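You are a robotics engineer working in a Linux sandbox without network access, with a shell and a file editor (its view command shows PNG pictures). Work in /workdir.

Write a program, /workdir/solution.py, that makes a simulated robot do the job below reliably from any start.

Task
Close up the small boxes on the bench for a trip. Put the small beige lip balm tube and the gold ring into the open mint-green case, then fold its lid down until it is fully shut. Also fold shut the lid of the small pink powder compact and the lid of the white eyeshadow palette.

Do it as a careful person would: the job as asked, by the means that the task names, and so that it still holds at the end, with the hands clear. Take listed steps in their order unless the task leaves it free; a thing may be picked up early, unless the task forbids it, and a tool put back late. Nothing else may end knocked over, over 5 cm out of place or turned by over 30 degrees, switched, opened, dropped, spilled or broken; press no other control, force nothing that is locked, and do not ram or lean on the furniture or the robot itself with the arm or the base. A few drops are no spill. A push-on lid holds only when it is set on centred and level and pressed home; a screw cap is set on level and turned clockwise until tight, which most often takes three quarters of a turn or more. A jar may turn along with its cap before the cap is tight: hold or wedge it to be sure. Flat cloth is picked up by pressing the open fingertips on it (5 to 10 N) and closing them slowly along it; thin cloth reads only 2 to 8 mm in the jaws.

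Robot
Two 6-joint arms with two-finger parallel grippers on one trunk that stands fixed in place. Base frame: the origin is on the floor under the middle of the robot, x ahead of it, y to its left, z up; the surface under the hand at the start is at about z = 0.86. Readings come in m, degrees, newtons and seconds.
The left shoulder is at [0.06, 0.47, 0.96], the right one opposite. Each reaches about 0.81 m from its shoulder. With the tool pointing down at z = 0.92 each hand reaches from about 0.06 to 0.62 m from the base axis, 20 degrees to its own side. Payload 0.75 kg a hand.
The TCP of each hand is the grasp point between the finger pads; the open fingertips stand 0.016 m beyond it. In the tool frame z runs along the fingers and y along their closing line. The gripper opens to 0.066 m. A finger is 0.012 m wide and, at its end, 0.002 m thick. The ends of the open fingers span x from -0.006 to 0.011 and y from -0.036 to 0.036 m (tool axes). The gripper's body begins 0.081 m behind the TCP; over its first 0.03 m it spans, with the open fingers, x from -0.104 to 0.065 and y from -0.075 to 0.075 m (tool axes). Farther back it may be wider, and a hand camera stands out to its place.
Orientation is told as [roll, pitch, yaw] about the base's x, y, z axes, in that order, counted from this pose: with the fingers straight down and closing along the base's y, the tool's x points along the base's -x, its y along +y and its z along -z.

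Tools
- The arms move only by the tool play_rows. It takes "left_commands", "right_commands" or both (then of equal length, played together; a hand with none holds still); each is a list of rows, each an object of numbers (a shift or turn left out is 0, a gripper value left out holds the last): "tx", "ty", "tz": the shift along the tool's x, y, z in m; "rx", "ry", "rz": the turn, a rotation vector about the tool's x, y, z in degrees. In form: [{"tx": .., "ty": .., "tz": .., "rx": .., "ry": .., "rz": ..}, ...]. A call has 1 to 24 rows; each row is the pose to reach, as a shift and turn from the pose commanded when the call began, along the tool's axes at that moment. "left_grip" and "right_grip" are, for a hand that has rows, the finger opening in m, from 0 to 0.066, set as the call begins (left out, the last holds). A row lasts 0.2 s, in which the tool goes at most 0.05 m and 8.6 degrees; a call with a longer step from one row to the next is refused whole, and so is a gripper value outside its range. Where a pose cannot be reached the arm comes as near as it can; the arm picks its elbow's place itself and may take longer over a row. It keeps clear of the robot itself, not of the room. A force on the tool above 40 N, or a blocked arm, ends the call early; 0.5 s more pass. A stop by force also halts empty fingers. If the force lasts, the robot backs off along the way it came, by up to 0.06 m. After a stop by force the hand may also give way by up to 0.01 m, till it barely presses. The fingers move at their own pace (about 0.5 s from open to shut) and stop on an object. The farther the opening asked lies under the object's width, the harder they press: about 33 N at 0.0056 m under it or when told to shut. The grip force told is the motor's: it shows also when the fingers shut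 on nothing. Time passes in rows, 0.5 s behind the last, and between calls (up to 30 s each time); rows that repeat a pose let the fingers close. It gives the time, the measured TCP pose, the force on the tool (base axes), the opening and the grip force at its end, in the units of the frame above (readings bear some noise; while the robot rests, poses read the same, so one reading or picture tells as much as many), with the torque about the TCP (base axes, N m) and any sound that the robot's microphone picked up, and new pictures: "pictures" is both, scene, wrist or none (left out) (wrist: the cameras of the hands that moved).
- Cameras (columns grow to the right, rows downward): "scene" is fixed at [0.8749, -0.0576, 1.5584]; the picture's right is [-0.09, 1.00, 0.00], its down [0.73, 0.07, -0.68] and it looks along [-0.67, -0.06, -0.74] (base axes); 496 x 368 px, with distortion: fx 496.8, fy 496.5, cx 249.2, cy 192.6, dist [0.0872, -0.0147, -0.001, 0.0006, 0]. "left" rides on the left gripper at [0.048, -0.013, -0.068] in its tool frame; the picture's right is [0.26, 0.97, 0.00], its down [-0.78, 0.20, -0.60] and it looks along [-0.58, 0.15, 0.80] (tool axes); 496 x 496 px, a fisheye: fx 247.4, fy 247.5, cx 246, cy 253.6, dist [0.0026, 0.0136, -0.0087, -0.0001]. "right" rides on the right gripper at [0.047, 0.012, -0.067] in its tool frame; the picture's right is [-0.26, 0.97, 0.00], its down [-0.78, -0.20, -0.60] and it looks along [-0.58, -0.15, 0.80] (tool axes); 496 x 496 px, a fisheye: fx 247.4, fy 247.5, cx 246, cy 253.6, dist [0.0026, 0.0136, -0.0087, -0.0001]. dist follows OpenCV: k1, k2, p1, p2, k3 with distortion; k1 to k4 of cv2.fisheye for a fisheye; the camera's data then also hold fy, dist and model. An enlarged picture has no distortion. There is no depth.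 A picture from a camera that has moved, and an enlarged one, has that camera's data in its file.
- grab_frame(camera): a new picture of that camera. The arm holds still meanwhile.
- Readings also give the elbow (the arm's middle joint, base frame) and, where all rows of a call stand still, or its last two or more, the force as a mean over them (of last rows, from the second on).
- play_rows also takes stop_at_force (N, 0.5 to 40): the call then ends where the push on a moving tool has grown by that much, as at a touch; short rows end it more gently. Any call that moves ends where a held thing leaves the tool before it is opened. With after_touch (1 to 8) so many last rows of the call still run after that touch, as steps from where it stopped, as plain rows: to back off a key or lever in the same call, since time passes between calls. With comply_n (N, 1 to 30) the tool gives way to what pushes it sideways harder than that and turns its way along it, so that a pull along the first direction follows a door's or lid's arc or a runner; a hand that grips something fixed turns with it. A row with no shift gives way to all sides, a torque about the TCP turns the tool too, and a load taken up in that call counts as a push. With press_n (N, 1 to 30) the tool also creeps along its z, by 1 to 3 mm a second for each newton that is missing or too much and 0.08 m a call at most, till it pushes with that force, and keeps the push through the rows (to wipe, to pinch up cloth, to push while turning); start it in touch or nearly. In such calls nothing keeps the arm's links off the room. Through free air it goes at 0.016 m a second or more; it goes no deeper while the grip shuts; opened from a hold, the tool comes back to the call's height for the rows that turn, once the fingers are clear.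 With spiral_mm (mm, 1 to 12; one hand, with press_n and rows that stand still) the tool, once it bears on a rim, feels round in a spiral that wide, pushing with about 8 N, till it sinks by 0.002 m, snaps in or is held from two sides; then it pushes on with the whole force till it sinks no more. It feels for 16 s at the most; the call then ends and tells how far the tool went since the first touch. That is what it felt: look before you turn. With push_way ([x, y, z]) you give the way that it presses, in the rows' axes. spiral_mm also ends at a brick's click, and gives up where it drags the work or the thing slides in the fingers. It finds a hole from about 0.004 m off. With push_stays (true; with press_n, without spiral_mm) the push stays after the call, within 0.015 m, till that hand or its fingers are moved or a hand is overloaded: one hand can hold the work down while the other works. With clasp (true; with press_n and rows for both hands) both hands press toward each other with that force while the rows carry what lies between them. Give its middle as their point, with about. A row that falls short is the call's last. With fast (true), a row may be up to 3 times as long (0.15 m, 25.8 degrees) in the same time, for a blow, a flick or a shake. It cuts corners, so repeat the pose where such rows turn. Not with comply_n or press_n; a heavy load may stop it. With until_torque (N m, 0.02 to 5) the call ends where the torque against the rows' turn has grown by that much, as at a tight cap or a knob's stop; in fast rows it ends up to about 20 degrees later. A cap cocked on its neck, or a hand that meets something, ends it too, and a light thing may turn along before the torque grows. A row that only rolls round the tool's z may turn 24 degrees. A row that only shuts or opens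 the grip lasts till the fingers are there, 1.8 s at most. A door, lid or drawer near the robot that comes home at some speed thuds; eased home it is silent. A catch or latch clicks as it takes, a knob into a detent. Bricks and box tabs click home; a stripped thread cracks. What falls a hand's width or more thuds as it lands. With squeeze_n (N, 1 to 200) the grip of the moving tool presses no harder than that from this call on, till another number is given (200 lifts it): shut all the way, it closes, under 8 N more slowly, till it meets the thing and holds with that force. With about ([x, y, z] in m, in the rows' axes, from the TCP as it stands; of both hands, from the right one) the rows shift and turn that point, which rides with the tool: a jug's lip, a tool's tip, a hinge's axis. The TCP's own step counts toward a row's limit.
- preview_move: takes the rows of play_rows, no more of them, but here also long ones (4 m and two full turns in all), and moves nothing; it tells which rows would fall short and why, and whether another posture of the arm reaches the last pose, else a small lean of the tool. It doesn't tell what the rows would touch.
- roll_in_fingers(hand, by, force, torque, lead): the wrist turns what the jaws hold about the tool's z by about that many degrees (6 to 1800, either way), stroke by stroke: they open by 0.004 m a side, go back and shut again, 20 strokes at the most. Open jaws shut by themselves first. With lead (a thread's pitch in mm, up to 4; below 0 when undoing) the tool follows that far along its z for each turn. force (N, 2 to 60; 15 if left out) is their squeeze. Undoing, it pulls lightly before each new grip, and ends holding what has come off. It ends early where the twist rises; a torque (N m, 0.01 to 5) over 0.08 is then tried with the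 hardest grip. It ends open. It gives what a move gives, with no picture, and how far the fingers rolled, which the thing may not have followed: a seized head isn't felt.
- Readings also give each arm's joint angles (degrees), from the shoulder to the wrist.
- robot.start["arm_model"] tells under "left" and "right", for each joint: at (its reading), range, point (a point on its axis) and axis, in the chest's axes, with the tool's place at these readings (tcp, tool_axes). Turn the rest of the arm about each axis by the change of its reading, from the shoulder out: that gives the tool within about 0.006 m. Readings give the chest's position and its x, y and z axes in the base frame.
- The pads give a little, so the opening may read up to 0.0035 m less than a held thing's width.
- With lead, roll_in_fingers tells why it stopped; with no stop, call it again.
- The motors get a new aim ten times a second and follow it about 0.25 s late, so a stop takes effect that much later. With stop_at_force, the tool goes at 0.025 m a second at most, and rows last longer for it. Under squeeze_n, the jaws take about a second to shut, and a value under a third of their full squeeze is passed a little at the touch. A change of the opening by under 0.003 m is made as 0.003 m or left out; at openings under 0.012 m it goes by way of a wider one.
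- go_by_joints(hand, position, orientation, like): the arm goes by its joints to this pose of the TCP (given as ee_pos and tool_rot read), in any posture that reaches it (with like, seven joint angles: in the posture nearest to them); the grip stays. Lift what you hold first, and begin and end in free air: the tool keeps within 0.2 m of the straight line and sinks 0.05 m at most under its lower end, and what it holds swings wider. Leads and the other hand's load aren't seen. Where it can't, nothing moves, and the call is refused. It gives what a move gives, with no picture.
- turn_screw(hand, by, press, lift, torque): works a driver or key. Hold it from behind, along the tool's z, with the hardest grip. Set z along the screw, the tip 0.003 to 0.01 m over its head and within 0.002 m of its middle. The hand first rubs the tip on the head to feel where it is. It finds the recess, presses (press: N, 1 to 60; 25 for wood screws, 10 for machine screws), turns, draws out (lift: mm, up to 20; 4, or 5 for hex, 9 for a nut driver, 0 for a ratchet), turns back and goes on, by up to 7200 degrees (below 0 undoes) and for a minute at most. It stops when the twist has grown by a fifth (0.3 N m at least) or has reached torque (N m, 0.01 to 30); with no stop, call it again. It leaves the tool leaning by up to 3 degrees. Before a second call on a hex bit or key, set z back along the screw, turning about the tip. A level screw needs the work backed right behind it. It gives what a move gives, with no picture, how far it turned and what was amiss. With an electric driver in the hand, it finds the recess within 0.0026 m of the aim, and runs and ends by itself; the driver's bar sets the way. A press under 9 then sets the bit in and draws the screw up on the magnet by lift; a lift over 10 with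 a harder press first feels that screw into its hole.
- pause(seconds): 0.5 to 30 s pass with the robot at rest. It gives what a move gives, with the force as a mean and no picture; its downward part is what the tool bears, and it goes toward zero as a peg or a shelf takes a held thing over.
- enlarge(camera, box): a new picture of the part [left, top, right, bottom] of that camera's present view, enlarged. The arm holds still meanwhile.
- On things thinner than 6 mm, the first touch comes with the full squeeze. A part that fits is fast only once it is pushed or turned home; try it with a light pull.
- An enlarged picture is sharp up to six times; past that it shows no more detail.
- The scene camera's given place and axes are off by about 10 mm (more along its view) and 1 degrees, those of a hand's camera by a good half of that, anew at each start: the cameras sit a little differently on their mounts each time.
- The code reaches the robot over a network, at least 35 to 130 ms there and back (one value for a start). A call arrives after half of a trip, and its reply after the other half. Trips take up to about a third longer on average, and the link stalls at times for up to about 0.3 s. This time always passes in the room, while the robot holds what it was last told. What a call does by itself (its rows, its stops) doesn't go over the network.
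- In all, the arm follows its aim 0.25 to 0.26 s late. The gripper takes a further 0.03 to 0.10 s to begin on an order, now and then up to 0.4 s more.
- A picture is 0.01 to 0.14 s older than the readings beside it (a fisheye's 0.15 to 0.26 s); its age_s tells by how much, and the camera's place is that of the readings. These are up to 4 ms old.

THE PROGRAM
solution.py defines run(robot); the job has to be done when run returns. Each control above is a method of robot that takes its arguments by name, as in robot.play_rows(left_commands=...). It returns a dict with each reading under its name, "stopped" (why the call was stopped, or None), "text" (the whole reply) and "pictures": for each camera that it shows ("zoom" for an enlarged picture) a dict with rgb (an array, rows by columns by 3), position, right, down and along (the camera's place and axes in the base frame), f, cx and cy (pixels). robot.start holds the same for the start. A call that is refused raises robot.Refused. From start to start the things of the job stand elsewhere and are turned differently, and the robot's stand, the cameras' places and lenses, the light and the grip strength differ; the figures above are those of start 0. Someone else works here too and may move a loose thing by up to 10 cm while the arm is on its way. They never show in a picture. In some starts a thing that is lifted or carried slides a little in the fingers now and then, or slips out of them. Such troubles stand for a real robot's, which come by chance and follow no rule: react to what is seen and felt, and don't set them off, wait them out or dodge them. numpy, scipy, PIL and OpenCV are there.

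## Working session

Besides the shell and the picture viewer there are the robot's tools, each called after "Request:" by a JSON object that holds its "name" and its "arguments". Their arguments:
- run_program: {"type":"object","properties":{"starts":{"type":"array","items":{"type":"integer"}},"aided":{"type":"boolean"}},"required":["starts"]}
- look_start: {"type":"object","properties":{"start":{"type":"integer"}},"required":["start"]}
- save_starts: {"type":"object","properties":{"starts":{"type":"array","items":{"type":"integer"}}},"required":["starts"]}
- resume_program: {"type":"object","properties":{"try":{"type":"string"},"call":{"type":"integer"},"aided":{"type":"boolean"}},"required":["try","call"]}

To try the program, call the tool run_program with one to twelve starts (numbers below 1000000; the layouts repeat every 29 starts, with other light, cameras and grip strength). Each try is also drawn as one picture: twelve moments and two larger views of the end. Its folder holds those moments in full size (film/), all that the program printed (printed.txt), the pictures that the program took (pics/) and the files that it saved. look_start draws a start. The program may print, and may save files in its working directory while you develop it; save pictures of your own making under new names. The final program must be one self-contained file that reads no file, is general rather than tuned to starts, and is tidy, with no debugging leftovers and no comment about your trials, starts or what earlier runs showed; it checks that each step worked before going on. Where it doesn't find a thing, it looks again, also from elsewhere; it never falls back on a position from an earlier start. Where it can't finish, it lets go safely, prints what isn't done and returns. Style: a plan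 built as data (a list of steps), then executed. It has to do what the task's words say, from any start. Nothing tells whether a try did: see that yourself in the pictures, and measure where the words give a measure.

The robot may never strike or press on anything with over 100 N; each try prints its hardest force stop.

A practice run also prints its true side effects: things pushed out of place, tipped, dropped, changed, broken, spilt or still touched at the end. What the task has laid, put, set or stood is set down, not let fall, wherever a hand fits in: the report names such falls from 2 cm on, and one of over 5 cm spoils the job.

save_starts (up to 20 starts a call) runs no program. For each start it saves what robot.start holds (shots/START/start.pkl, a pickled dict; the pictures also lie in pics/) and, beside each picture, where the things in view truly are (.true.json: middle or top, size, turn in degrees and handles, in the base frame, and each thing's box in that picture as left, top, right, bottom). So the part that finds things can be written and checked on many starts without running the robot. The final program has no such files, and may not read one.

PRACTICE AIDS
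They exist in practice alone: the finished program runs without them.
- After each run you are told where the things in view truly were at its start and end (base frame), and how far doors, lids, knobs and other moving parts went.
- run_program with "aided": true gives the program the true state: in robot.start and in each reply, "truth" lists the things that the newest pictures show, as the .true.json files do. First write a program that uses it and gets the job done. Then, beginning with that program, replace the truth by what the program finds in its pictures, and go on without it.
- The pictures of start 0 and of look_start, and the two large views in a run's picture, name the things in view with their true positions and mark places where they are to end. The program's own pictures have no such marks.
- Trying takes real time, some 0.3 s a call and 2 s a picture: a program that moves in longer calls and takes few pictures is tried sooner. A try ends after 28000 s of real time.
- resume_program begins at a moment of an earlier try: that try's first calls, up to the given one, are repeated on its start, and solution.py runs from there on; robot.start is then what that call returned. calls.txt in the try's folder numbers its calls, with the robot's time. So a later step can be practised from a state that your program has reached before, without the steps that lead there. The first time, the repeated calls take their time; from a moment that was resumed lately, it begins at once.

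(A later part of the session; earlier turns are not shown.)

Request:
{"name": "run_program", "arguments": {"starts": [300,301,302,303,304,305,306,307,308,309,310,311]}}

```text
start 300: the program ran to its end; ended at 351 s after 207 calls; force stops 0; side effects: none; picture: runs/031_start300/film.png
truly, at the start (base frame, m): lip balm tube middle [0.35, -0.132, 0.87], turned -90.0 degrees; denture case middle [0.45, -0.05, 0.88], turned -90.0 degrees; ring middle [0.358, 0.03, 0.863], turned -90.0 degrees; denture case lid middle [0.498, -0.05, 0.938], turned to 100.0 degrees (shut 0.0, open 105.0); pink powder compact lid middle [0.489, -0.25, 0.901], turned to 100.0 degrees (shut 0.0, open 115.0); white eyeshadow palette lid middle [0.494, 0.15, 0.905], turned to 100.0 degrees (shut 0.0, open 115.0); eyeshadow palette middle [0.45, 0.15, 0.865], turned -90.0 degrees; powder compact middle [0.45, -0.25, 0.865], turned -90.0 degrees; measuring jug middle [0.618, -0.12, 0.925], turned -120.0 degrees; straightening brush middle [0.599, 0.125, 0.877], turned -84.0 degrees; gel brush middle [0.575, -0.295, 0.865], turned -86.0 degrees
truly, at the end (base frame, m): denture case middle [0.453, -0.049, 0.88], turned -90.0 degrees; denture case lid middle [0.452, -0.049, 0.904], turned to -0.0 degrees (shut 0.0, open 105.0); pink powder compact lid middle [0.441, -0.25, 0.873], turned to -0.0 degrees (shut 0.0, open 115.0); white eyeshadow palette lid middle [0.445, 0.15, 0.873], turned to -0.0 degrees (shut 0.0, open 115.0); powder compact middle [0.442, -0.25, 0.865], turned -90.0 degrees; curling wand middle [0.595, 0.485, 0.877], turned 93.0 degrees; eyeshadow palette middle [0.446, 0.15, 0.865], turned -90.0 degrees; nail tip stand middle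 [0.6, -0.47, 0.873], turned -90.0 degrees; gel brush middle [0.575, -0.295, 0.865], turned -86.0 degrees; buffing bit middle [0.603, -0.555, 0.871], turned to 0.0 degrees (shut 0.0, open 360.0); nail buffer middle [0.589, -0.635, 0.872], turned 80.0 degrees; straightening brush switch middle [0.594, 0.18, 0.89], slid to 0.0 (shut 0.0, open 0.012)
truly, parts that move: denture case lid turns from 0 (shut) to 105 (open) degrees: 100 at the start, -0 to 100.1 on the way, -0 at the end; pink powder compact lid turns from 0 (shut) to 115 (open) degrees: 100 at the start, -0 to 100 on the way, -0 at the end; white eyeshadow palette lid turns from 0 (shut) to 115 (open) degrees: 100 at the start, -0 to 100.5 on the way, -0 at the end; curling wand switch slides from 0 (shut) to 12 (open) mm: -0 at the start, -0 to -0 on the way, -0 at the end; ultrasonic start button slides from 0 (shut) to 3 (open) mm: -0 at the start, -0 to -0 on the way, -0 at the end; wax warmer dial turns from 0 (shut) to 140 (open) degrees: 0 at the start, 0 to 0 on the way, 0 at the end; straightening brush switch slides from 0 (shut) to 12 (open) mm: 0 at the start, 0 to 0 on the way, 0 at the end; buffing bit turns from 0 (shut) to 360 (open) degrees: 0 at the start, 0 to 0 on the way, 0 at the end
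All done.

start 301: the program ran to its end; ended at 352 s after 216 calls; force stops 0; side effects: none; picture: runs/031_start301/film.png
truly, at the start (base frame, m): lip balm tube middle [0.35, -0.032, 0.87], turned -90.0 degrees; denture case middle [0.45, 0.05, 0.88], turned -90.0 degrees; ring middle [0.358, 0.13, 0.863], turned -90.0 degrees; denture case lid middle [0.498, 0.05, 0.938], turned to 100.0 degrees (shut 0.0, open 105.0); pink powder compact lid middle [0.489, -0.15, 0.901], turned to 100.0 degrees (shut 0.0, open 115.0); white eyeshadow palette lid middle [0.494, 0.25, 0.905], turned to 100.0 degrees (shut 0.0, open 115.0); eyeshadow palette middle [0.45, 0.25, 0.865], turned -90.0 degrees; powder compact middle [0.45, -0.15, 0.865], turned -90.0 degrees; straightening brush middle [0.6, 0.225, 0.877], turned -84.0 degrees; gel brush middle [0.575, -0.195, 0.865], turned -86.0 degrees; measuring jug middle [0.618, -0.021, 0.925], turned -120.0 degrees; heated roller middle [0.7, 0.32, 0.891], turned -90.0 degrees; heated roller middle [0.72, 0.27, 0.891], turned -90.0 degrees; pendant middle [0.705, 0.16, 0.864], turned 82.0 degrees
truly, at the end (base frame, m): denture case middle [0.45, 0.054, 0.88], turned -91.0 degrees; denture case lid middle [0.449, 0.054, 0.904], turned to -0.0 degrees (shut 0.0, open 105.0); pink powder compact lid middle [0.443, -0.151, 0.873], turned to -0.0 degrees (shut 0.0, open 115.0); white eyeshadow palette lid middle [0.449, 0.248, 0.873], turned to -0.0 degrees (shut 0.0, open 115.0); eyeshadow palette middle [0.45, 0.248, 0.865], turned -90.0 degrees; buffing bit middle [0.603, -0.455, 0.871], turned to 0.0 degrees (shut 0.0, open 360.0); powder compact middle [0.444, -0.151, 0.865], turned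 -88.0 degrees; nail buffer middle [0.589, -0.535, 0.872], turned 80.0 degrees; nail tip stand middle [0.6, -0.37, 0.873], turned -90.0 degrees; straightening brush switch middle [0.594, 0.28, 0.89], slid to 0.0 (shut 0.0, open 0.012); curling wand middle [0.595, 0.585, 0.877], turned 93.0 degrees
truly, parts that move: denture case lid turns from 0 (shut) to 105 (open) degrees: 100 at the start, -0 to 100.1 on the way, -0 at the end; pink powder compact lid turns from 0 (shut) to 115 (open) degrees: 100 at the start, -0 to 100 on the way, -0 at the end; white eyeshadow palette lid turns from 0 (shut) to 115 (open) degrees: 100 at the start, -0 to 101.6 on the way, -0 at the end; buffing bit turns from 0 (shut) to 360 (open) degrees: 0 at the start, 0 to 0 on the way, 0 at the end; curling wand switch slides from 0 (shut) to 12 (open) mm: -0 at the start, -0 to -0 on the way, -0 at the end; nail buffer switch slides from 0 (shut) to 12 (open) mm: 0 at the start, 0 to 0 on the way, 0 at the end; ultrasonic cleaner lid turns from 0 (shut) to 100 (open) degrees: -0 at the start, -0 to -0 on the way, -0 at the end; ultrasonic start button slides from 0 (shut) to 3 (open) mm: -0 at the start, -0 to -0 on the way, -0 at the end
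All done.

start 302: the program ran to its end; ended at 325 s after 216 calls; force stops 0; side effects: none; picture: runs/031_start302/film.png
truly, at the start (base frame, m): lip balm tube middle [0.3, -0.032, 0.87], turned -90.0 degrees; denture case middle [0.4, 0.05, 0.88], turned -90.0 degrees; ring middle [0.308, 0.13, 0.863], turned -90.0 degrees; denture case lid middle [0.448, 0.05, 0.938], turned to 100.0 degrees (shut 0.0, open 105.0); pink powder compact lid middle [0.439, -0.15, 0.901], turned to 100.0 degrees (shut 0.0, open 115.0); white eyeshadow palette lid middle [0.444, 0.25, 0.905], turned to 100.0 degrees (shut 0.0, open 115.0); eyeshadow palette middle [0.4, 0.25, 0.865], turned -90.0 degrees; straightening brush switch middle [0.544, 0.28, 0.89], slid to 0.0 (shut 0.0, open 0.012); powder compact middle [0.4, -0.15, 0.865], turned -90.0 degrees; straightening brush middle [0.55, 0.225, 0.877], turned -84.0 degrees; gel brush middle [0.525, -0.195, 0.865], turned -86.0 degrees; measuring jug middle [0.568, -0.021, 0.925], turned -120.0 degrees; heated roller middle [0.65, 0.32, 0.891], turned -90.0 degrees; heated roller middle [0.67, 0.27, 0.891], turned -90.0 degrees; pendant middle [0.655, 0.16, 0.864], turned 82.0 degrees; honey wax tin middle [0.621, -0.194, 0.89], turned -110.0 degrees
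truly, at the end (base frame, m): denture case middle [0.399, 0.047, 0.88], turned -91.0 degrees; denture case lid middle [0.398, 0.047, 0.904], turned to -0.0 degrees (shut 0.0, open 105.0); pink powder compact lid middle [0.389, -0.151, 0.873], turned to -0.0 degrees (shut 0.0, open 115.0); white eyeshadow palette lid middle [0.4, 0.251, 0.873], turned to -0.0 degrees (shut 0.0, open 115.0); eyeshadow palette middle [0.401, 0.251, 0.865], turned -89.0 degrees; straightening brush switch middle [0.544, 0.28, 0.89], slid to 0.0 (shut 0.0, open 0.012); buffing bit middle [0.553, -0.455, 0.871], turned to 0.0 degrees (shut 0.0, open 360.0); nail tip stand middle [0.55, -0.37, 0.873], turned -90.0 degrees; nail buffer middle [0.539, -0.535, 0.872], turned 80.0 degrees; curling wand middle [0.545, 0.585, 0.877], turned 93.0 degrees; powder compact middle [0.39, -0.151, 0.865], turned -88.0 degrees; straightening brush middle [0.55, 0.225, 0.877], turned -84.0 degrees; gel brush middle [0.525, -0.195, 0.865], turned -86.0 degrees; nail polish cap middle [0.63, -0.56, 0.919], turned -74.0 degrees; heated roller middle [0.65, 0.32, 0.891], turned -90.0 degrees; nail polish cap middle [0.66, -0.51, 0.919], turned -91.0 degrees
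truly, parts that move: denture case lid turns from 0 (shut) to 105 (open) degrees: 100 at the start, -0 to 100.1 on the way, -0 at the end; pink powder compact lid turns from 0 (shut) to 115 (open) degrees: 100 at the start, -0 to 100 on the way, -0 at the end; white eyeshadow palette lid turns from 0 (shut) to 115 (open) degrees: 100 at the start, -0 to 100 on the way, -0 at the end; straightening brush switch slides from 0 (shut) to 12 (open) mm: 0 at the start, 0 to 0 on the way, 0 at the end; buffing bit turns from 0 (shut) to 360 (open) degrees: 0 at the start, 0 to 0 on the way, 0 at the end; ultrasonic start button slides from 0 (shut) to 3 (open) mm: -0 at the start, -0 to -0 on the way, -0 at the end; nail buffer switch slides from 0 (shut) to 12 (open) mm: 0 at the start, 0 to 0 on the way, 0 at the end; roller heater switch slides from 0 (shut) to 12 (open) mm: 0 at the start, 0 to 0 on the way, 0 at the end
All done.

start 303: the program ran to its end; ended at 358 s after 212 calls; force stops 0; side effects: none; picture: runs/031_start303/film.png
truly, at the start (base frame, m): lip balm tube middle [0.25, -0.132, 0.87], turned -90.0 degrees; denture case middle [0.35, -0.05, 0.88], turned -90.0 degrees; ring middle [0.258, 0.03, 0.863], turned -90.0 degrees; denture case lid middle [0.398, -0.05, 0.938], turned to 100.0 degrees (shut 0.0, open 105.0); pink powder compact lid middle [0.389, -0.25, 0.901], turned to 100.0 degrees (shut 0.0, open 115.0); white eyeshadow palette lid middle [0.394, 0.15, 0.905], turned to 100.0 degrees (shut 0.0, open 115.0); powder compact middle [0.35, -0.25, 0.865], turned -90.0 degrees; eyeshadow palette middle [0.35, 0.15, 0.865], turned -90.0 degrees; gel brush middle [0.475, -0.295, 0.865], turned -86.0 degrees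; measuring jug middle [0.518, -0.121, 0.925], turned -120.0 degrees; honey wax tin middle [0.571, -0.294, 0.89], turned -110.0 degrees; straightening brush middle [0.5, 0.125, 0.877], turned -84.0 degrees; straightening brush switch middle [0.494, 0.18, 0.89], slid to 0.0 (shut 0.0, open 0.012); nail tip stand middle [0.5, -0.47, 0.873], turned -90.0 degrees; wax warmer dial middle [0.658, -0.27, 0.885], turned to 0.0 degrees (shut 0.0, open 140.0); nail gel pot middle [0.63, -0.375, 0.871], turned -90.0 degrees
truly, at the end (base frame, m): denture case middle [0.347, -0.05, 0.88], turned -90.0 degrees; denture case lid middle [0.346, -0.05, 0.904], turned to -0.0 degrees (shut 0.0, open 105.0); pink powder compact lid middle [0.349, -0.25, 0.873], turned to -0.0 degrees (shut 0.0, open 115.0); white eyeshadow palette lid middle [0.346, 0.151, 0.873], turned to -0.0 degrees (shut 0.0, open 115.0); powder compact middle [0.35, -0.25, 0.865], turned -90.0 degrees; curling wand middle [0.495, 0.485, 0.877], turned 93.0 degrees; nail tip stand middle [0.5, -0.47, 0.873], turned -90.0 degrees; gel brush middle [0.475, -0.295, 0.865], turned -86.0 degrees; buffing bit middle [0.503, -0.555, 0.871], turned to 0.0 degrees (shut 0.0, open 360.0); eyeshadow palette middle [0.347, 0.151, 0.865], turned -90.0 degrees; nail buffer middle [0.489, -0.635, 0.872], turned 80.0 degrees; straightening brush switch middle [0.494, 0.18, 0.89], slid to 0.0 (shut 0.0, open 0.012); nail tip stand middle [0.59, -0.46, 0.873], turned -86.0 degrees; honey wax tin middle [0.571, -0.294, 0.89], turned -110.0 degrees; nail polish cap middle [0.61, -0.61, 0.919], turned -91.0 degrees; nail gel pot middle [0.63, -0.375, 0.871], turned -90.0 degrees
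truly, parts that move: denture case lid turns from 0 (shut) to 105 (open) degrees: 100 at the start, -0 to 100.1 on the way, -0 at the end; pink powder compact lid turns from 0 (shut) to 115 (open) degrees: 100 at the start, -0 to 100 on the way, -0 at the end; white eyeshadow palette lid turns from 0 (shut) to 115 (open) degrees: 100 at the start, -0 to 100 on the way, -0 at the end; straightening brush switch slides from 0 (shut) to 12 (open) mm: 0 at the start, 0 to 0 on the way, 0 at the end; wax warmer dial turns from 0 (shut) to 140 (open) degrees: 0 at the start, 0 to 0 on the way, 0 at the end; ultrasonic start button slides from 0 (shut) to 3 (open) mm: -0 at the start, -0 to -0 on the way, -0 at the end; buffing bit turns from 0 (shut) to 360 (open) degrees: 0 at the start, 0 to 0 on the way, 0 at the end; nail buffer switch slides from 0 (shut) to 12 (open) mm: 0 at the start, 0 to 0 on the way, 0 at the end
All done.

start 304: the program ran to its end; ended at 345 s after 207 calls; force stops 0; side effects: none; picture: runs/031_start304/film.png
truly, at the start (base frame, m): lip balm tube middle [0.35, -0.132, 0.87], turned -90.0 degrees; denture case middle [0.45, -0.05, 0.88], turned -90.0 degrees; ring middle [0.358, 0.03, 0.863], turned -90.0 degrees; denture case lid middle [0.498, -0.05, 0.938], turned to 100.0 degrees (shut 0.0, open 105.0); pink powder compact lid middle [0.489, -0.25, 0.901], turned to 100.0 degrees (shut 0.0, open 115.0); white eyeshadow palette lid middle [0.494, 0.15, 0.905], turned to 100.0 degrees (shut 0.0, open 115.0); eyeshadow palette middle [0.45, 0.15, 0.865], turned -90.0 degrees; powder compact middle [0.45, -0.25, 0.865], turned -90.0 degrees; straightening brush middle [0.599, 0.125, 0.877], turned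 -84.0 degrees; measuring jug middle [0.618, -0.12, 0.925], turned -120.0 degrees; gel brush middle [0.575, -0.295, 0.865], turned -86.0 degrees
truly, at the end (base frame, m): denture case middle [0.452, -0.046, 0.88], turned -89.0 degrees; denture case lid middle [0.451, -0.046, 0.904], turned to -0.0 degrees (shut 0.0, open 105.0); pink powder compact lid middle [0.443, -0.249, 0.873], turned to -0.0 degrees (shut 0.0, open 115.0); white eyeshadow palette lid middle [0.445, 0.152, 0.873], turned to -0.0 degrees (shut 0.0, open 115.0); powder compact middle [0.444, -0.249, 0.865], turned -90.0 degrees; curling wand middle [0.595, 0.485, 0.877], turned 93.0 degrees; eyeshadow palette middle [0.446, 0.152, 0.865], turned -90.0 degrees; gel brush middle [0.575, -0.295, 0.865], turned -86.0 degrees; nail tip stand middle [0.6, -0.47, 0.873], turned -90.0 degrees; buffing bit middle [0.603, -0.555, 0.871], turned to 0.0 degrees (shut 0.0, open 360.0); straightening brush switch middle [0.594, 0.18, 0.89], slid to 0.0 (shut 0.0, open 0.012); nail buffer middle [0.589, -0.635, 0.872], turned 80.0 degrees
truly, parts that move: denture case lid turns from 0 (shut) to 105 (open) degrees: 100 at the start, -0 to 100.1 on the way, -0 at the end; pink powder compact lid turns from 0 (shut) to 115 (open) degrees: 100 at the start, -0 to 100 on the way, -0 at the end; white eyeshadow palette lid turns from 0 (shut) to 115 (open) degrees: 100 at the start, -0 to 100.2 on the way, -0 at the end; ultrasonic start button slides from 0 (shut) to 3 (open) mm: -0 at the start, -0 to -0 on the way, -0 at the end; buffing bit turns from 0 (shut) to 360 (open) degrees: 0 at the start, 0 to 0 on the way, 0 at the end; nail buffer switch slides from 0 (shut) to 12 (open) mm: 0 at the start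, 0 to 0 on the way, 0 at the end; wax warmer dial turns from 0 (shut) to 140 (open) degrees: 0 at the start, 0 to 0 on the way, 0 at the end; straightening brush switch slides from 0 (shut) to 12 (open) mm: 0 at the start, 0 to 0 on the way, 0 at the end
All done.

start 305: the program ran to its end; ended at 318 s after 208 calls; force stops 0; side effects: none; picture: runs/031_start305/film.png
truly, at the start (base frame, m): lip balm tube middle [0.3, -0.132, 0.87], turned -90.0 degrees; denture case middle [0.4, -0.05, 0.88], turned -90.0 degrees; ring middle [0.308, 0.03, 0.863], turned -90.0 degrees; denture case lid middle [0.448, -0.05, 0.938], turned to 100.0 degrees (shut 0.0, open 105.0); pink powder compact lid middle [0.439, -0.25, 0.901], turned to 100.0 degrees (shut 0.0, open 115.0); white eyeshadow palette lid middle [0.444, 0.15, 0.905], turned to 100.0 degrees (shut 0.0, open 115.0); powder compact middle [0.4, -0.25, 0.865], turned -90.0 degrees; eyeshadow palette middle [0.4, 0.15, 0.865], turned -90.0 degrees; measuring jug middle [0.568, -0.12, 0.925], turned -120.0 degrees; gel brush middle [0.525, -0.295, 0.865], turned -86.0 degrees; straightening brush middle [0.549, 0.125, 0.877], turned -84.0 degrees; straightening brush switch middle [0.544, 0.18, 0.89], slid to 0.0 (shut 0.0, open 0.012); honey wax tin middle [0.621, -0.294, 0.89], turned -110.0 degrees; pendant middle [0.655, 0.06, 0.864], turned 82.0 degrees; nail tip stand middle [0.55, -0.47, 0.873], turned -90.0 degrees; heated roller middle [0.65, 0.22, 0.891], turned -90.0 degrees
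truly, at the end (base frame, m): denture case middle [0.4, -0.048, 0.88], turned -90.0 degrees; denture case lid middle [0.399, -0.048, 0.904], turned to -0.0 degrees (shut 0.0, open 105.0); pink powder compact lid middle [0.395, -0.25, 0.873], turned to -0.0 degrees (shut 0.0, open 115.0); white eyeshadow palette lid middle [0.393, 0.151, 0.873], turned to -0.0 degrees (shut 0.0, open 115.0); powder compact middle [0.396, -0.25, 0.865], turned -89.0 degrees; curling wand middle [0.545, 0.485, 0.877], turned 93.0 degrees; nail tip stand middle [0.55, -0.47, 0.873], turned -90.0 degrees; gel brush middle [0.525, -0.295, 0.865], turned -86.0 degrees; eyeshadow palette middle [0.394, 0.151, 0.865], turned -89.0 degrees; buffing bit middle [0.553, -0.555, 0.871], turned to 0.0 degrees (shut 0.0, open 360.0); nail buffer middle [0.539, -0.635, 0.872], turned 80.0 degrees; straightening brush switch middle [0.544, 0.18, 0.89], slid to 0.0 (shut 0.0, open 0.012); nail tip stand middle [0.64, -0.46, 0.873], turned -86.0 degrees; honey wax tin middle [0.621, -0.294, 0.89], turned -110.0 degrees
truly, parts that move: denture case lid turns from 0 (shut) to 105 (open) degrees: 100 at the start, -0 to 100.1 on the way, -0 at the end; pink powder compact lid turns from 0 (shut) to 115 (open) degrees: 100 at the start, -0 to 100.1 on the way, -0 at the end; white eyeshadow palette lid turns from 0 (shut) to 115 (open) degrees: 100 at the start, -0 to 100 on the way, -0 at the end; straightening brush switch slides from 0 (shut) to 12 (open) mm: 0 at the start, 0 to 0 on the way, 0 at the end; ultrasonic start button slides from 0 (shut) to 3 (open) mm: -0 at the start, -0 to -0 on the way, -0 at the end; buffing bit turns from 0 (shut) to 360 (open) degrees: 0 at the start, 0 to 0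 on the way, 0 at the end; curling wand switch slides from 0 (shut) to 12 (open) mm: -0 at the start, -0 to -0 on the way, -0 at the end; wax warmer dial turns from 0 (shut) to 140 (open) degrees: 0 at the start, 0 to 0 on the way, 0 at the end
All done.

start 306: the program ran to its end; ended at 342 s after 204 calls; force stops 0; side effects: none; picture: runs/031_start306/film.png
truly, at the start (base frame, m): lip balm tube middle [0.3, 0.018, 0.87], turned -90.0 degrees; denture case middle [0.4, 0.1, 0.88], turned -90.0 degrees; ring middle [0.308, 0.18, 0.863], turned -90.0 degrees; denture case lid middle [0.448, 0.1, 0.938], turned to 100.0 degrees (shut 0.0, open 105.0); pink powder compact lid middle [0.439, -0.1, 0.901], turned to 100.0 degrees (shut 0.0, open 115.0); white eyeshadow palette lid middle [0.444, 0.3, 0.905], turned to 100.0 degrees (shut 0.0, open 115.0); eyeshadow palette middle [0.4, 0.3, 0.865], turned -90.0 degrees; powder compact middle [0.4, -0.1, 0.865], turned -90.0 degrees; straightening brush middle [0.55, 0.275, 0.877], turned -84.0 degrees; gel brush middle [0.525, -0.145, 0.865], turned -86.0 degrees; measuring jug middle [0.568, 0.029, 0.925], turned -120.0 degrees; heated roller middle [0.65, 0.37, 0.891], turned -90.0 degrees; pendant middle [0.655, 0.21, 0.864], turned 82.0 degrees; heated roller middle [0.67, 0.32, 0.891], turned -90.0 degrees; honey wax tin middle [0.621, -0.144, 0.89], turned -110.0 degrees; nail tip stand middle [0.55, -0.32, 0.873], turned -90.0 degrees
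truly, at the end (base frame, m): denture case middle [0.403, 0.102, 0.88], turned -90.0 degrees; denture case lid middle [0.402, 0.102, 0.904], turned to -0.0 degrees (shut 0.0, open 105.0); pink powder compact lid middle [0.396, -0.101, 0.873], turned to -0.0 degrees (shut 0.0, open 115.0); white eyeshadow palette lid middle [0.398, 0.3, 0.873], turned to -0.0 degrees (shut 0.0, open 115.0); eyeshadow palette middle [0.399, 0.3, 0.865], turned -89.0 degrees; straightening brush switch middle [0.544, 0.33, 0.89], slid to 0.0 (shut 0.0, open 0.012); nail buffer middle [0.539, -0.485, 0.872], turned 80.0 degrees; buffing bit middle [0.553, -0.405, 0.871], turned to 0.0 degrees (shut 0.0, open 360.0); nail tip stand middle [0.55, -0.32, 0.873], turned -90.0 degrees; straightening brush middle [0.55, 0.275, 0.877], turned -84.0 degrees; curling wand middle [0.545, 0.635, 0.877], turned 93.0 degrees; nail polish cap middle [0.63, -0.51, 0.919], turned -74.0 degrees; powder compact middle [0.397, -0.101, 0.865], turned -89.0 degrees; nail polish cap middle [0.66, -0.46, 0.919], turned -91.0 degrees; nail polish bottle middle [0.63, -0.51, 0.883], turned -74.0 degrees; heated roller middle [0.65, 0.37, 0.891], turned -90.0 degrees
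truly, parts that move: denture case lid turns from 0 (shut) to 105 (open) degrees: 100 at the start, -0 to 100.1 on the way, -0 at the end; pink powder compact lid turns from 0 (shut) to 115 (open) degrees: 100 at the start, -0 to 100 on the way, -0 at the end; white eyeshadow palette lid turns from 0 (shut) to 115 (open) degrees: 100 at the start, -0 to 100 on the way, -0 at the end; buffing bit turns from 0 (shut) to 360 (open) degrees: 0 at the start, 0 to 0 on the way, 0 at the end; ultrasonic cleaner lid turns from 0 (shut) to 100 (open) degrees: -0 at the start, -0 to -0 on the way, -0 at the end; ultrasonic start button slides from 0 (shut) to 3 (open) mm: -0 at the start, -0 to -0 on the way, -0 at the end; straightening brush switch slides from 0 (shut) to 12 (open) mm: 0 at the start, 0 to 0 on the way, 0 at the end; roller heater switch slides from 0 (shut) to 12 (open) mm: 0 at the start, 0 to 0 on the way, 0 at the end
All done.

start 307: the program ran to its end; ended at 338 s after 199 calls; force stops 0; side effects: none; picture: runs/031_start307/film.png
truly, at the start (base frame, m): lip balm tube middle [0.3, -0.132, 0.87], turned -90.0 degrees; denture case middle [0.4, -0.05, 0.88], turned -90.0 degrees; ring middle [0.308, 0.03, 0.863], turned -90.0 degrees; denture case lid middle [0.448, -0.05, 0.938], turned to 100.0 degrees (shut 0.0, open 105.0); pink powder compact lid middle [0.439, -0.25, 0.901], turned to 100.0 degrees (shut 0.0, open 115.0); white eyeshadow palette lid middle [0.444, 0.15, 0.905], turned to 100.0 degrees (shut 0.0, open 115.0); powder compact middle [0.4, -0.25, 0.865], turned -90.0 degrees; eyeshadow palette middle [0.4, 0.15, 0.865], turned -90.0 degrees; measuring jug middle [0.568, -0.12, 0.925], turned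 -120.0 degrees; gel brush middle [0.525, -0.295, 0.865], turned -86.0 degrees; straightening brush switch middle [0.544, 0.18, 0.89], slid to 0.0 (shut 0.0, open 0.012); straightening brush middle [0.549, 0.125, 0.877], turned -84.0 degrees; honey wax tin middle [0.621, -0.294, 0.89], turned -110.0 degrees; nail tip stand middle [0.55, -0.47, 0.873], turned -90.0 degrees; heated roller middle [0.65, 0.22, 0.891], turned -90.0 degrees; pendant middle [0.655, 0.06, 0.864], turned 82.0 degrees
truly, at the end (base frame, m): denture case middle [0.4, -0.054, 0.88], turned -89.0 degrees; denture case lid middle [0.399, -0.054, 0.904], turned to -0.0 degrees (shut 0.0, open 105.0); pink powder compact lid middle [0.395, -0.251, 0.873], turned to -0.0 degrees (shut 0.0, open 115.0); white eyeshadow palette lid middle [0.397, 0.149, 0.873], turned to -0.0 degrees (shut 0.0, open 115.0); powder compact middle [0.396, -0.251, 0.865], turned -89.0 degrees; curling wand switch middle [0.548, 0.433, 0.896], slid to -0.0 (shut 0.0, open 0.012); curling wand middle [0.545, 0.485, 0.877], turned 93.0 degrees; nail tip stand middle [0.55, -0.47, 0.873], turned -90.0 degrees; gel brush middle [0.525, -0.295, 0.865], turned -86.0 degrees; buffing bit middle [0.553, -0.555, 0.871], turned to 0.0 degrees (shut 0.0, open 360.0); eyeshadow palette middle [0.398, 0.149, 0.865], turned -90.0 degrees; nail buffer middle [0.539, -0.635, 0.872], turned 80.0 degrees; straightening brush switch middle [0.544, 0.18, 0.89], slid to 0.0 (shut 0.0, open 0.012); nail tip stand middle [0.64, -0.46, 0.873], turned -86.0 degrees; honey wax tin middle [0.621, -0.294, 0.89], turned -110.0 degrees
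truly, parts that move: denture case lid turns from 0 (shut) to 105 (open) degrees: 100 at the start, -0 to 100.1 on the way, -0 at the end; pink powder compact lid turns from 0 (shut) to 115 (open) degrees: 100 at the start, -0 to 100 on the way, -0 at the end; white eyeshadow palette lid turns from 0 (shut) to 115 (open) degrees: 100 at the start, -0 to 100.2 on the way, -0 at the end; straightening brush switch slides from 0 (shut) to 12 (open) mm: 0 at the start, 0 to 0 on the way, 0 at the end; curling wand switch slides from 0 (shut) to 12 (open) mm: -0 at the start, -0 to -0 on the way, -0 at the end; buffing bit turns from 0 (shut) to 360 (open) degrees: 0 at the start, 0 to 0 on the way, 0 at the end; nail buffer switch slides from 0 (shut) to 12 (open) mm: 0 at the start, 0 to 0 on the way, 0 at the end; ultrasonic start button slides from 0 (shut) to 3 (open) mm: -0 at the start, -0 to -0 on the way, -0 at the end
All done.

start 308: the program ran to its end; ended at 359 s after 229 calls; force stops 0; side effects: none; picture: runs/031_start308/film.png
truly, at the start (base frame, m): lip balm tube middle [0.25, -0.032, 0.87], turned -90.0 degrees; denture case middle [0.35, 0.05, 0.88], turned -90.0 degrees; ring middle [0.258, 0.13, 0.863], turned -90.0 degrees; denture case lid middle [0.398, 0.05, 0.938], turned to 100.0 degrees (shut 0.0, open 105.0); pink powder compact lid middle [0.389, -0.15, 0.901], turned to 100.0 degrees (shut 0.0, open 115.0); white eyeshadow palette lid middle [0.394, 0.25, 0.905], turned to 100.0 degrees (shut 0.0, open 115.0); eyeshadow palette middle [0.35, 0.25, 0.865], turned -90.0 degrees; powder compact middle [0.35, -0.15, 0.865], turned -90.0 degrees; straightening brush middle [0.5, 0.225, 0.877], turned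 -84.0 degrees; measuring jug middle [0.518, -0.021, 0.925], turned -120.0 degrees; gel brush middle [0.475, -0.195, 0.865], turned -86.0 degrees; heated roller middle [0.6, 0.32, 0.891], turned -90.0 degrees; heated roller middle [0.62, 0.27, 0.891], turned -90.0 degrees; pendant middle [0.605, 0.16, 0.864], turned 82.0 degrees; honey wax tin middle [0.571, -0.194, 0.89], turned -110.0 degrees; curling wand middle [0.495, 0.585, 0.877], turned 93.0 degrees
truly, at the end (base frame, m): denture case middle [0.351, 0.049, 0.88], turned -91.0 degrees; denture case lid middle [0.35, 0.049, 0.904], turned to -0.0 degrees (shut 0.0, open 105.0); pink powder compact lid middle [0.341, -0.15, 0.873], turned to -0.0 degrees (shut 0.0, open 115.0); white eyeshadow palette lid middle [0.347, 0.248, 0.873], turned to -0.0 degrees (shut 0.0, open 115.0); eyeshadow palette middle [0.348, 0.248, 0.865], turned -90.0 degrees; buffing bit middle [0.503, -0.455, 0.871], turned to 0.0 degrees (shut 0.0, open 360.0); nail tip stand middle [0.5, -0.37, 0.873], turned -90.0 degrees; straightening brush switch middle [0.494, 0.28, 0.89], slid to 0.0 (shut 0.0, open 0.012); nail buffer middle [0.489, -0.535, 0.872], turned 80.0 degrees; curling wand middle [0.495, 0.585, 0.877], turned 93.0 degrees; powder compact middle [0.342, -0.15, 0.865], turned -89.0 degrees; nail polish cap middle [0.58, -0.56, 0.919], turned -74.0 degrees; straightening brush middle [0.5, 0.225, 0.877], turned -84.0 degrees; gel brush middle [0.475, -0.195, 0.865], turned -86.0 degrees; nail polish cap middle [0.61, -0.51, 0.919], turned -91.0 degrees; heated roller middle [0.6, 0.32, 0.891], turned -90.0 degrees
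truly, parts that move: denture case lid turns from 0 (shut) to 105 (open) degrees: 100 at the start, -0 to 100.1 on the way, -0 at the end; pink powder compact lid turns from 0 (shut) to 115 (open) degrees: 100 at the start, -0 to 100 on the way, -0 at the end; white eyeshadow palette lid turns from 0 (shut) to 115 (open) degrees: 100 at the start, -0 to 100 on the way, -0 at the end; straightening brush switch slides from 0 (shut) to 12 (open) mm: 0 at the start, 0 to 0 on the way, 0 at the end; nail buffer switch slides from 0 (shut) to 12 (open) mm: 0 at the start, 0 to 0 on the way, 0 at the end; buffing bit turns from 0 (shut) to 360 (open) degrees: 0 at the start, 0 to 0 on the way, 0 at the end; curling wand switch slides from 0 (shut) to 12 (open) mm: -0 at the start, -0 to -0 on the way, -0 at the end; ultrasonic start button slides from 0 (shut) to 3 (open) mm: -0 at the start, -0 to -0 on the way, -0 at the end
All done.

start 309: the program ran to its end; ended at 348 s after 221 calls; force stops 0; side effects: none; picture: runs/031_start309/film.png
truly, at the start (base frame, m): lip balm tube middle [0.25, -0.032, 0.87], turned -90.0 degrees; denture case middle [0.35, 0.05, 0.88], turned -90.0 degrees; ring middle [0.258, 0.13, 0.863], turned -90.0 degrees; denture case lid middle [0.398, 0.05, 0.938], turned to 100.0 degrees (shut 0.0, open 105.0); pink powder compact lid middle [0.389, -0.15, 0.901], turned to 100.0 degrees (shut 0.0, open 115.0); white eyeshadow palette lid middle [0.394, 0.25, 0.905], turned to 100.0 degrees (shut 0.0, open 115.0); eyeshadow palette middle [0.35, 0.25, 0.865], turned -90.0 degrees; powder compact middle [0.35, -0.15, 0.865], turned -90.0 degrees; straightening brush switch middle [0.494, 0.28, 0.89], slid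 to 0.0 (shut 0.0, open 0.012); straightening brush middle [0.5, 0.225, 0.877], turned -84.0 degrees; measuring jug middle [0.518, -0.021, 0.925], turned -120.0 degrees; gel brush middle [0.475, -0.195, 0.865], turned -86.0 degrees; honey wax tin middle [0.571, -0.194, 0.89], turned -110.0 degrees; pendant middle [0.605, 0.16, 0.864], turned 82.0 degrees; heated roller middle [0.6, 0.32, 0.891], turned -90.0 degrees; heated roller middle [0.62, 0.27, 0.891], turned -90.0 degrees
truly, at the end (base frame, m): denture case middle [0.351, 0.051, 0.88], turned -91.0 degrees; denture case lid middle [0.35, 0.051, 0.904], turned to -0.0 degrees (shut 0.0, open 105.0); pink powder compact lid middle [0.341, -0.151, 0.873], turned to -0.0 degrees (shut 0.0, open 115.0); white eyeshadow palette lid middle [0.347, 0.25, 0.873], turned to -0.0 degrees (shut 0.0, open 115.0); eyeshadow palette middle [0.348, 0.25, 0.865], turned -90.0 degrees; buffing bit middle [0.503, -0.455, 0.871], turned to 0.0 degrees (shut 0.0, open 360.0); nail tip stand middle [0.5, -0.37, 0.873], turned -90.0 degrees; straightening brush switch middle [0.494, 0.28, 0.89], slid to 0.0 (shut 0.0, open 0.012); nail buffer middle [0.489, -0.535, 0.872], turned 80.0 degrees; curling wand middle [0.495, 0.585, 0.877], turned 93.0 degrees; powder compact middle [0.342, -0.151, 0.865], turned -88.0 degrees; gel brush middle [0.475, -0.195, 0.865], turned -86.0 degrees; nail polish cap middle [0.58, -0.56, 0.919], turned -74.0 degrees; straightening brush middle [0.5, 0.225, 0.877], turned -84.0 degrees; nail polish cap middle [0.61, -0.51, 0.919], turned -91.0 degrees; nail tip stand middle [0.59, -0.36, 0.873], turned -86.0 degrees
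truly, parts that move: denture case lid turns from 0 (shut) to 105 (open) degrees: 100 at the start, -0 to 100.7 on the way, -0 at the end; pink powder compact lid turns from 0 (shut) to 115 (open) degrees: 100 at the start, -0 to 100 on the way, -0 at the end; white eyeshadow palette lid turns from 0 (shut) to 115 (open) degrees: 100 at the start, -0 to 100.2 on the way, -0 at the end; straightening brush switch slides from 0 (shut) to 12 (open) mm: 0 at the start, 0 to 0 on the way, 0 at the end; wax warmer dial turns from 0 (shut) to 140 (open) degrees: 0 at the start, 0 to 0 on the way, 0 at the end; nail buffer switch slides from 0 (shut) to 12 (open) mm: 0 at the start, 0 to 0 on the way, 0 at the end; buffing bit turns from 0 (shut) to 360 (open) degrees: 0 at the start, 0 to 0 on the way, 0 at the end; curling wand switch slides from 0 (shut) to 12 (open) mm: -0 at the start, -0 to -0 on the way, -0 at the end
All done.

start 310: the program ran to its end; ended at 306 s after 202 calls; force stops 0; side effects: none; picture: runs/031_start310/film.png
truly, at the start (base frame, m): lip balm tube middle [0.3, -0.132, 0.87], turned -90.0 degrees; denture case middle [0.4, -0.05, 0.88], turned -90.0 degrees; ring middle [0.308, 0.03, 0.863], turned -90.0 degrees; denture case lid middle [0.448, -0.05, 0.938], turned to 100.0 degrees (shut 0.0, open 105.0); pink powder compact lid middle [0.439, -0.25, 0.901], turned to 100.0 degrees (shut 0.0, open 115.0); white eyeshadow palette lid middle [0.444, 0.15, 0.905], turned to 100.0 degrees (shut 0.0, open 115.0); powder compact middle [0.4, -0.25, 0.865], turned -90.0 degrees; eyeshadow palette middle [0.4, 0.15, 0.865], turned -90.0 degrees; measuring jug middle [0.568, -0.12, 0.925], turned -120.0 degrees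; gel brush middle [0.525, -0.295, 0.865], turned -86.0 degrees; straightening brush switch middle [0.544, 0.18, 0.89], slid to 0.0 (shut 0.0, open 0.012); straightening brush middle [0.549, 0.125, 0.877], turned -84.0 degrees; honey wax tin middle [0.621, -0.294, 0.89], turned -110.0 degrees; heated roller middle [0.65, 0.22, 0.891], turned -90.0 degrees; pendant middle [0.655, 0.06, 0.864], turned 82.0 degrees; heated roller middle [0.67, 0.17, 0.891], turned -90.0 degrees
truly, at the end (base frame, m): denture case middle [0.398, -0.052, 0.88], turned -91.0 degrees; denture case lid middle [0.397, -0.052, 0.904], turned to -0.0 degrees (shut 0.0, open 105.0); pink powder compact lid middle [0.393, -0.253, 0.873], turned to -0.0 degrees (shut 0.0, open 115.0); white eyeshadow palette lid middle [0.391, 0.15, 0.873], turned to -0.0 degrees (shut 0.0, open 115.0); powder compact middle [0.394, -0.253, 0.865], turned -89.0 degrees; curling wand middle [0.545, 0.485, 0.877], turned 93.0 degrees; nail tip stand middle [0.55, -0.47, 0.873], turned -90.0 degrees; gel brush middle [0.525, -0.295, 0.865], turned -86.0 degrees; eyeshadow palette middle [0.392, 0.15, 0.865], turned -91.0 degrees; buffing bit middle [0.553, -0.555, 0.871], turned to 0.0 degrees (shut 0.0, open 360.0); straightening brush switch middle [0.544, 0.18, 0.89], slid to 0.0 (shut 0.0, open 0.012); nail buffer middle [0.539, -0.635, 0.872], turned 80.0 degrees; nail tip stand middle [0.64, -0.46, 0.873], turned -86.0 degrees; honey wax tin middle [0.621, -0.294, 0.89], turned -110.0 degrees
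truly, parts that move: denture case lid turns from 0 (shut) to 105 (open) degrees: 100 at the start, -0 to 100.1 on the way, -0 at the end; pink powder compact lid turns from 0 (shut) to 115 (open) degrees: 100 at the start, -0 to 100.4 on the way, -0 at the end; white eyeshadow palette lid turns from 0 (shut) to 115 (open) degrees: 100 at the start, -0 to 100 on the way, -0 at the end; straightening brush switch slides from 0 (shut) to 12 (open) mm: 0 at the start, 0 to 0 on the way, 0 at the end; ultrasonic start button slides from 0 (shut) to 3 (open) mm: -0 at the start, -0 to -0 on the way, -0 at the end; buffing bit turns from 0 (shut) to 360 (open) degrees: 0 at the start, 0 to 0 on the way, 0 at the end; nail buffer switch slides from 0 (shut) to 12 (open) mm: 0 at the start, 0 to 0 on the way, 0 at the end; ultrasonic cleaner lid turns from 0 (shut) to 100 (open) degrees: -0 at the start, -0 to -0 on the way, -0 at the end
All done.

start 311: the program ran to its end; ended at 359 s after 211 calls; force stops 0; side effects: none; picture: runs/031_start311/film.png
truly, at the start (base frame, m): lip balm tube middle [0.3, -0.082, 0.87], turned -90.0 degrees; denture case middle [0.4, 0.0, 0.88], turned -90.0 degrees; ring middle [0.308, 0.08, 0.863], turned -90.0 degrees; denture case lid middle [0.448, 0.0, 0.938], turned to 100.0 degrees (shut 0.0, open 105.0); pink powder compact lid middle [0.439, -0.2, 0.901], turned to 100.0 degrees (shut 0.0, open 115.0); white eyeshadow palette lid middle [0.444, 0.2, 0.905], turned to 100.0 degrees (shut 0.0, open 115.0); powder compact middle [0.4, -0.2, 0.865], turned -90.0 degrees; eyeshadow palette middle [0.4, 0.2, 0.865], turned -90.0 degrees; measuring jug middle [0.568, -0.071, 0.925], turned -120.0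 degrees; gel brush middle [0.525, -0.245, 0.865], turned -86.0 degrees; straightening brush middle [0.55, 0.175, 0.877], turned -84.0 degrees; straightening brush switch middle [0.544, 0.23, 0.89], slid to 0.0 (shut 0.0, open 0.012); honey wax tin middle [0.621, -0.244, 0.89], turned -110.0 degrees
truly, at the end (base frame, m): denture case middle [0.402, 0.001, 0.88], turned -90.0 degrees; denture case lid middle [0.401, 0.001, 0.904], turned to -0.0 degrees (shut 0.0, open 105.0); pink powder compact lid middle [0.395, -0.2, 0.873], turned to -0.0 degrees (shut 0.0, open 115.0); white eyeshadow palette lid middle [0.393, 0.201, 0.873], turned to -0.0 degrees (shut 0.0, open 115.0); powder compact middle [0.396, -0.2, 0.865], turned -89.0 degrees; eyeshadow palette middle [0.394, 0.201, 0.865], turned -89.0 degrees; nail tip stand middle [0.55, -0.42, 0.873], turned -90.0 degrees; curling wand middle [0.545, 0.535, 0.877], turned 93.0 degrees; buffing bit middle [0.553, -0.505, 0.871], turned to 0.0 degrees (shut 0.0, open 360.0); gel brush middle [0.525, -0.245, 0.865], turned -86.0 degrees; nail buffer middle [0.539, -0.585, 0.872], turned 80.0 degrees; straightening brush switch middle [0.544, 0.23, 0.89], slid to 0.0 (shut 0.0, open 0.012); nail tip stand middle [0.64, -0.41, 0.873], turned -86.0 degrees; nail polish cap middle [0.63, -0.61, 0.919], turned -74.0 degrees; nail polish cap middle [0.66, -0.56, 0.919], turned -91.0 degrees
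truly, parts that move: denture case lid turns from 0 (shut) to 105 (open) degrees: 100 at the start, -0 to 100.2 on the way, -0 at the end; pink powder compact lid turns from 0 (shut) to 115 (open) degrees: 100 at the start, -0 to 100 on the way, -0 at the end; white eyeshadow palette lid turns from 0 (shut) to 115 (open) degrees: 100 at the start, -0 to 100 on the way, -0 at the end; straightening brush switch slides from 0 (shut) to 12 (open) mm: 0 at the start, 0 to 0 on the way, 0 at the end; buffing bit turns from 0 (shut) to 360 (open) degrees: 0 at the start, 0 to 0 on the way, 0 at the end; nail buffer switch slides from 0 (shut) to 12 (open) mm: 0 at the start, 0 to 0 on the way, 0 at the end; ultrasonic cleaner lid turns from 0 (shut) to 100 (open) degrees: -0 at the start, -0 to -0 on the way, -0 at the end; ultrasonic start button slides from 0 (shut) to 3 (open) mm: -0 at the start, -0 to -0 on the way, -0 at the end
All done.
```

```bash
cd /workdir
cat > dev/inside2.py <<'E'
"""for tries of the clean file: the hand pictures number i, j (in order) cropped round the green case"""
import sys,glob,cv2,numpy as np
tiles=[]
for d in sorted(glob.glob('runs/'+sys.argv[1])):
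    fs=[f for f in sorted(glob.glob(d+'/pics/*.png')) if '/000_' not in f]
    print(d,len(fs))
    for i in map(int,sys.argv[2:]):
        im=cv2.imread(fs[i]); b,g,r=np.moveaxis(im.astype(float)+4,2,0)
        m=np.uint8((g/r>1.15)&(g>90)&(g>b)); n,l,st,c=cv2.connectedComponentsWithStats(cv2.morphologyEx(m,cv2.MORPH_CLOSE,np.ones((9,9))))
        k=1+st[1:,4].argmax(); x,y,w,h=st[k,:4]; R=max(w,h)/2+22; s=125/R
        t=cv2.warpAffine(im,np.array([[s,0,125-s*(x+w/2)],[0,s,125-s*(y+h/2)]]),(250,250),flags=cv2.INTER_CUBIC)
        cv2.putText(t,f'{d[-3:]} #{i}',(3,16),0,.6,(255,0,0),2); tiles.append(t)
while len(tiles)%6: tiles.append(tiles[0]*0)
cv2.imwrite('dev/m.png',np.vstack([np.hstack(tiles[i:i+6]) for i in range(0,len(tiles),6)]))
E
python3 dev/inside2.py '031*' 13 15
```

```text
runs/031_start300 28
runs/031_start301 29
runs/031_start302 29
runs/031_start303 30
runs/031_start304 28
runs/031_start305 28
runs/031_start306 29
runs/031_start307 28
runs/031_start308 33
runs/031_start309 33
runs/031_start310 28
runs/031_start311 29
```

View /workdir/dev/m.png

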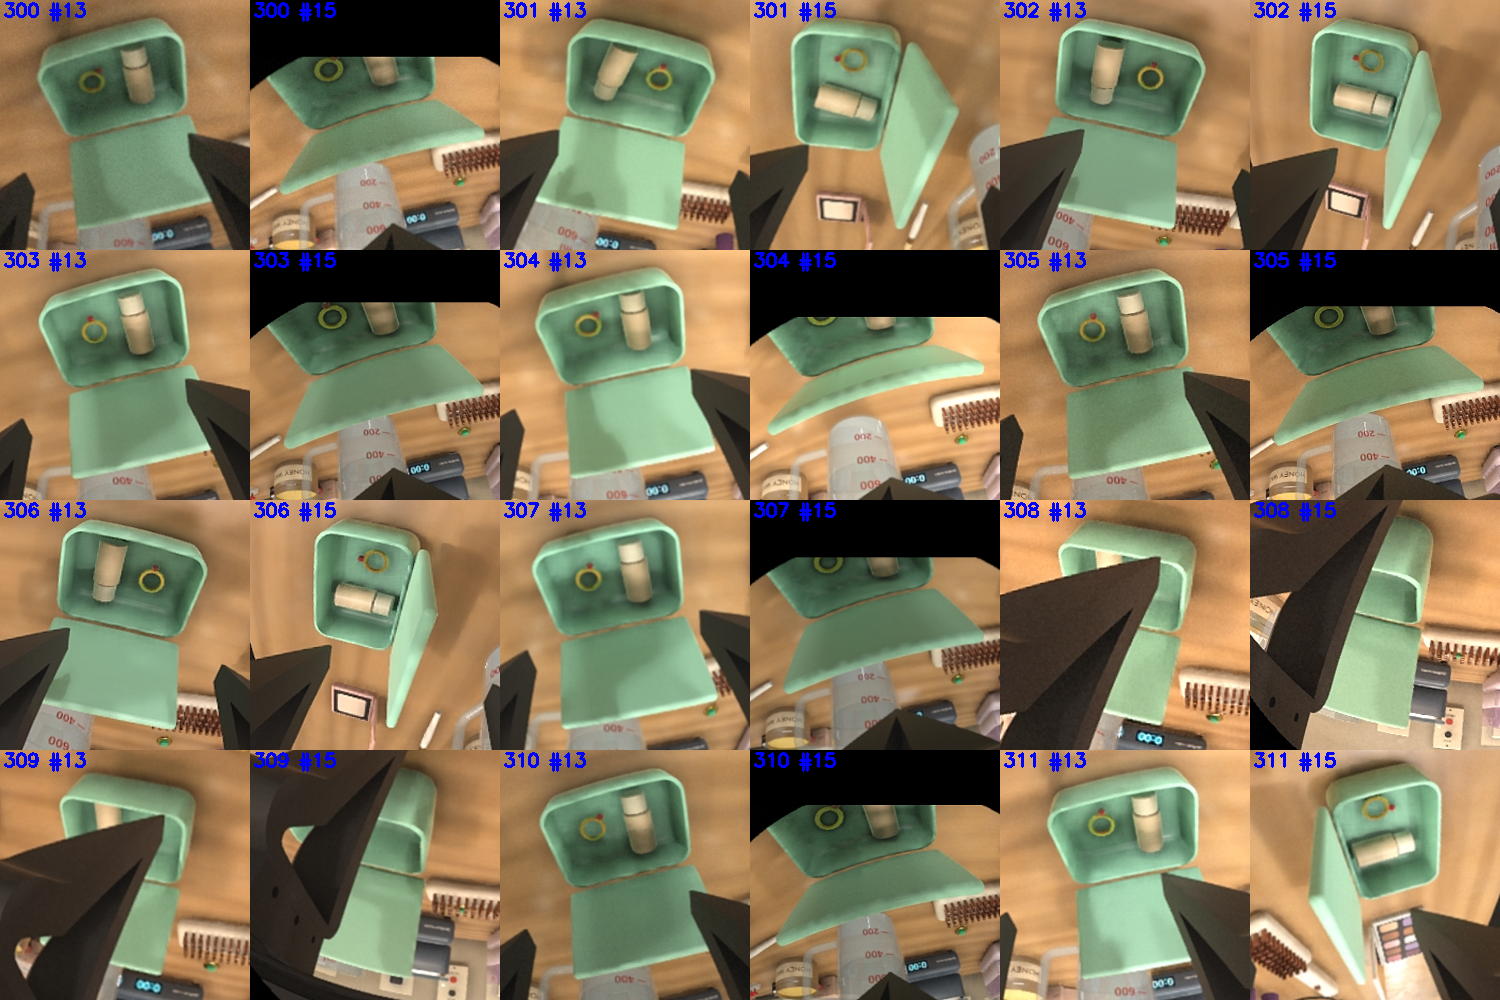

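```bash
cd /workdir; python3 dev/inside2.py '031_start30[89]' 16 17 18 19 20 21; cp dev/m.png dev/m1.png; python3 - <<'E'
import glob,cv2,numpy as np
rows=[]
for s in (308,309):
    fs=[f for f in sorted(glob.glob(f'runs/031_start{s}/pics/*.png')) if '/000_' not in f][:14]
    ims=[]
    for i,f in enumerate(fs):
        im=cv2.resize(cv2.imread(f),(230,230),interpolation=cv2.INTER_AREA); cv2.putText(im,f'{s} #{i}',(3,16),0,.5,(0,255,255),1); ims.append(im)
    rows+=[np.hstack(ims[:7]),np.hstack(ims[7:])]
cv2.imwrite('dev/m2.png',np.vstack(rows))
E
```

```text
runs/031_start308 33
runs/031_start309 33
```

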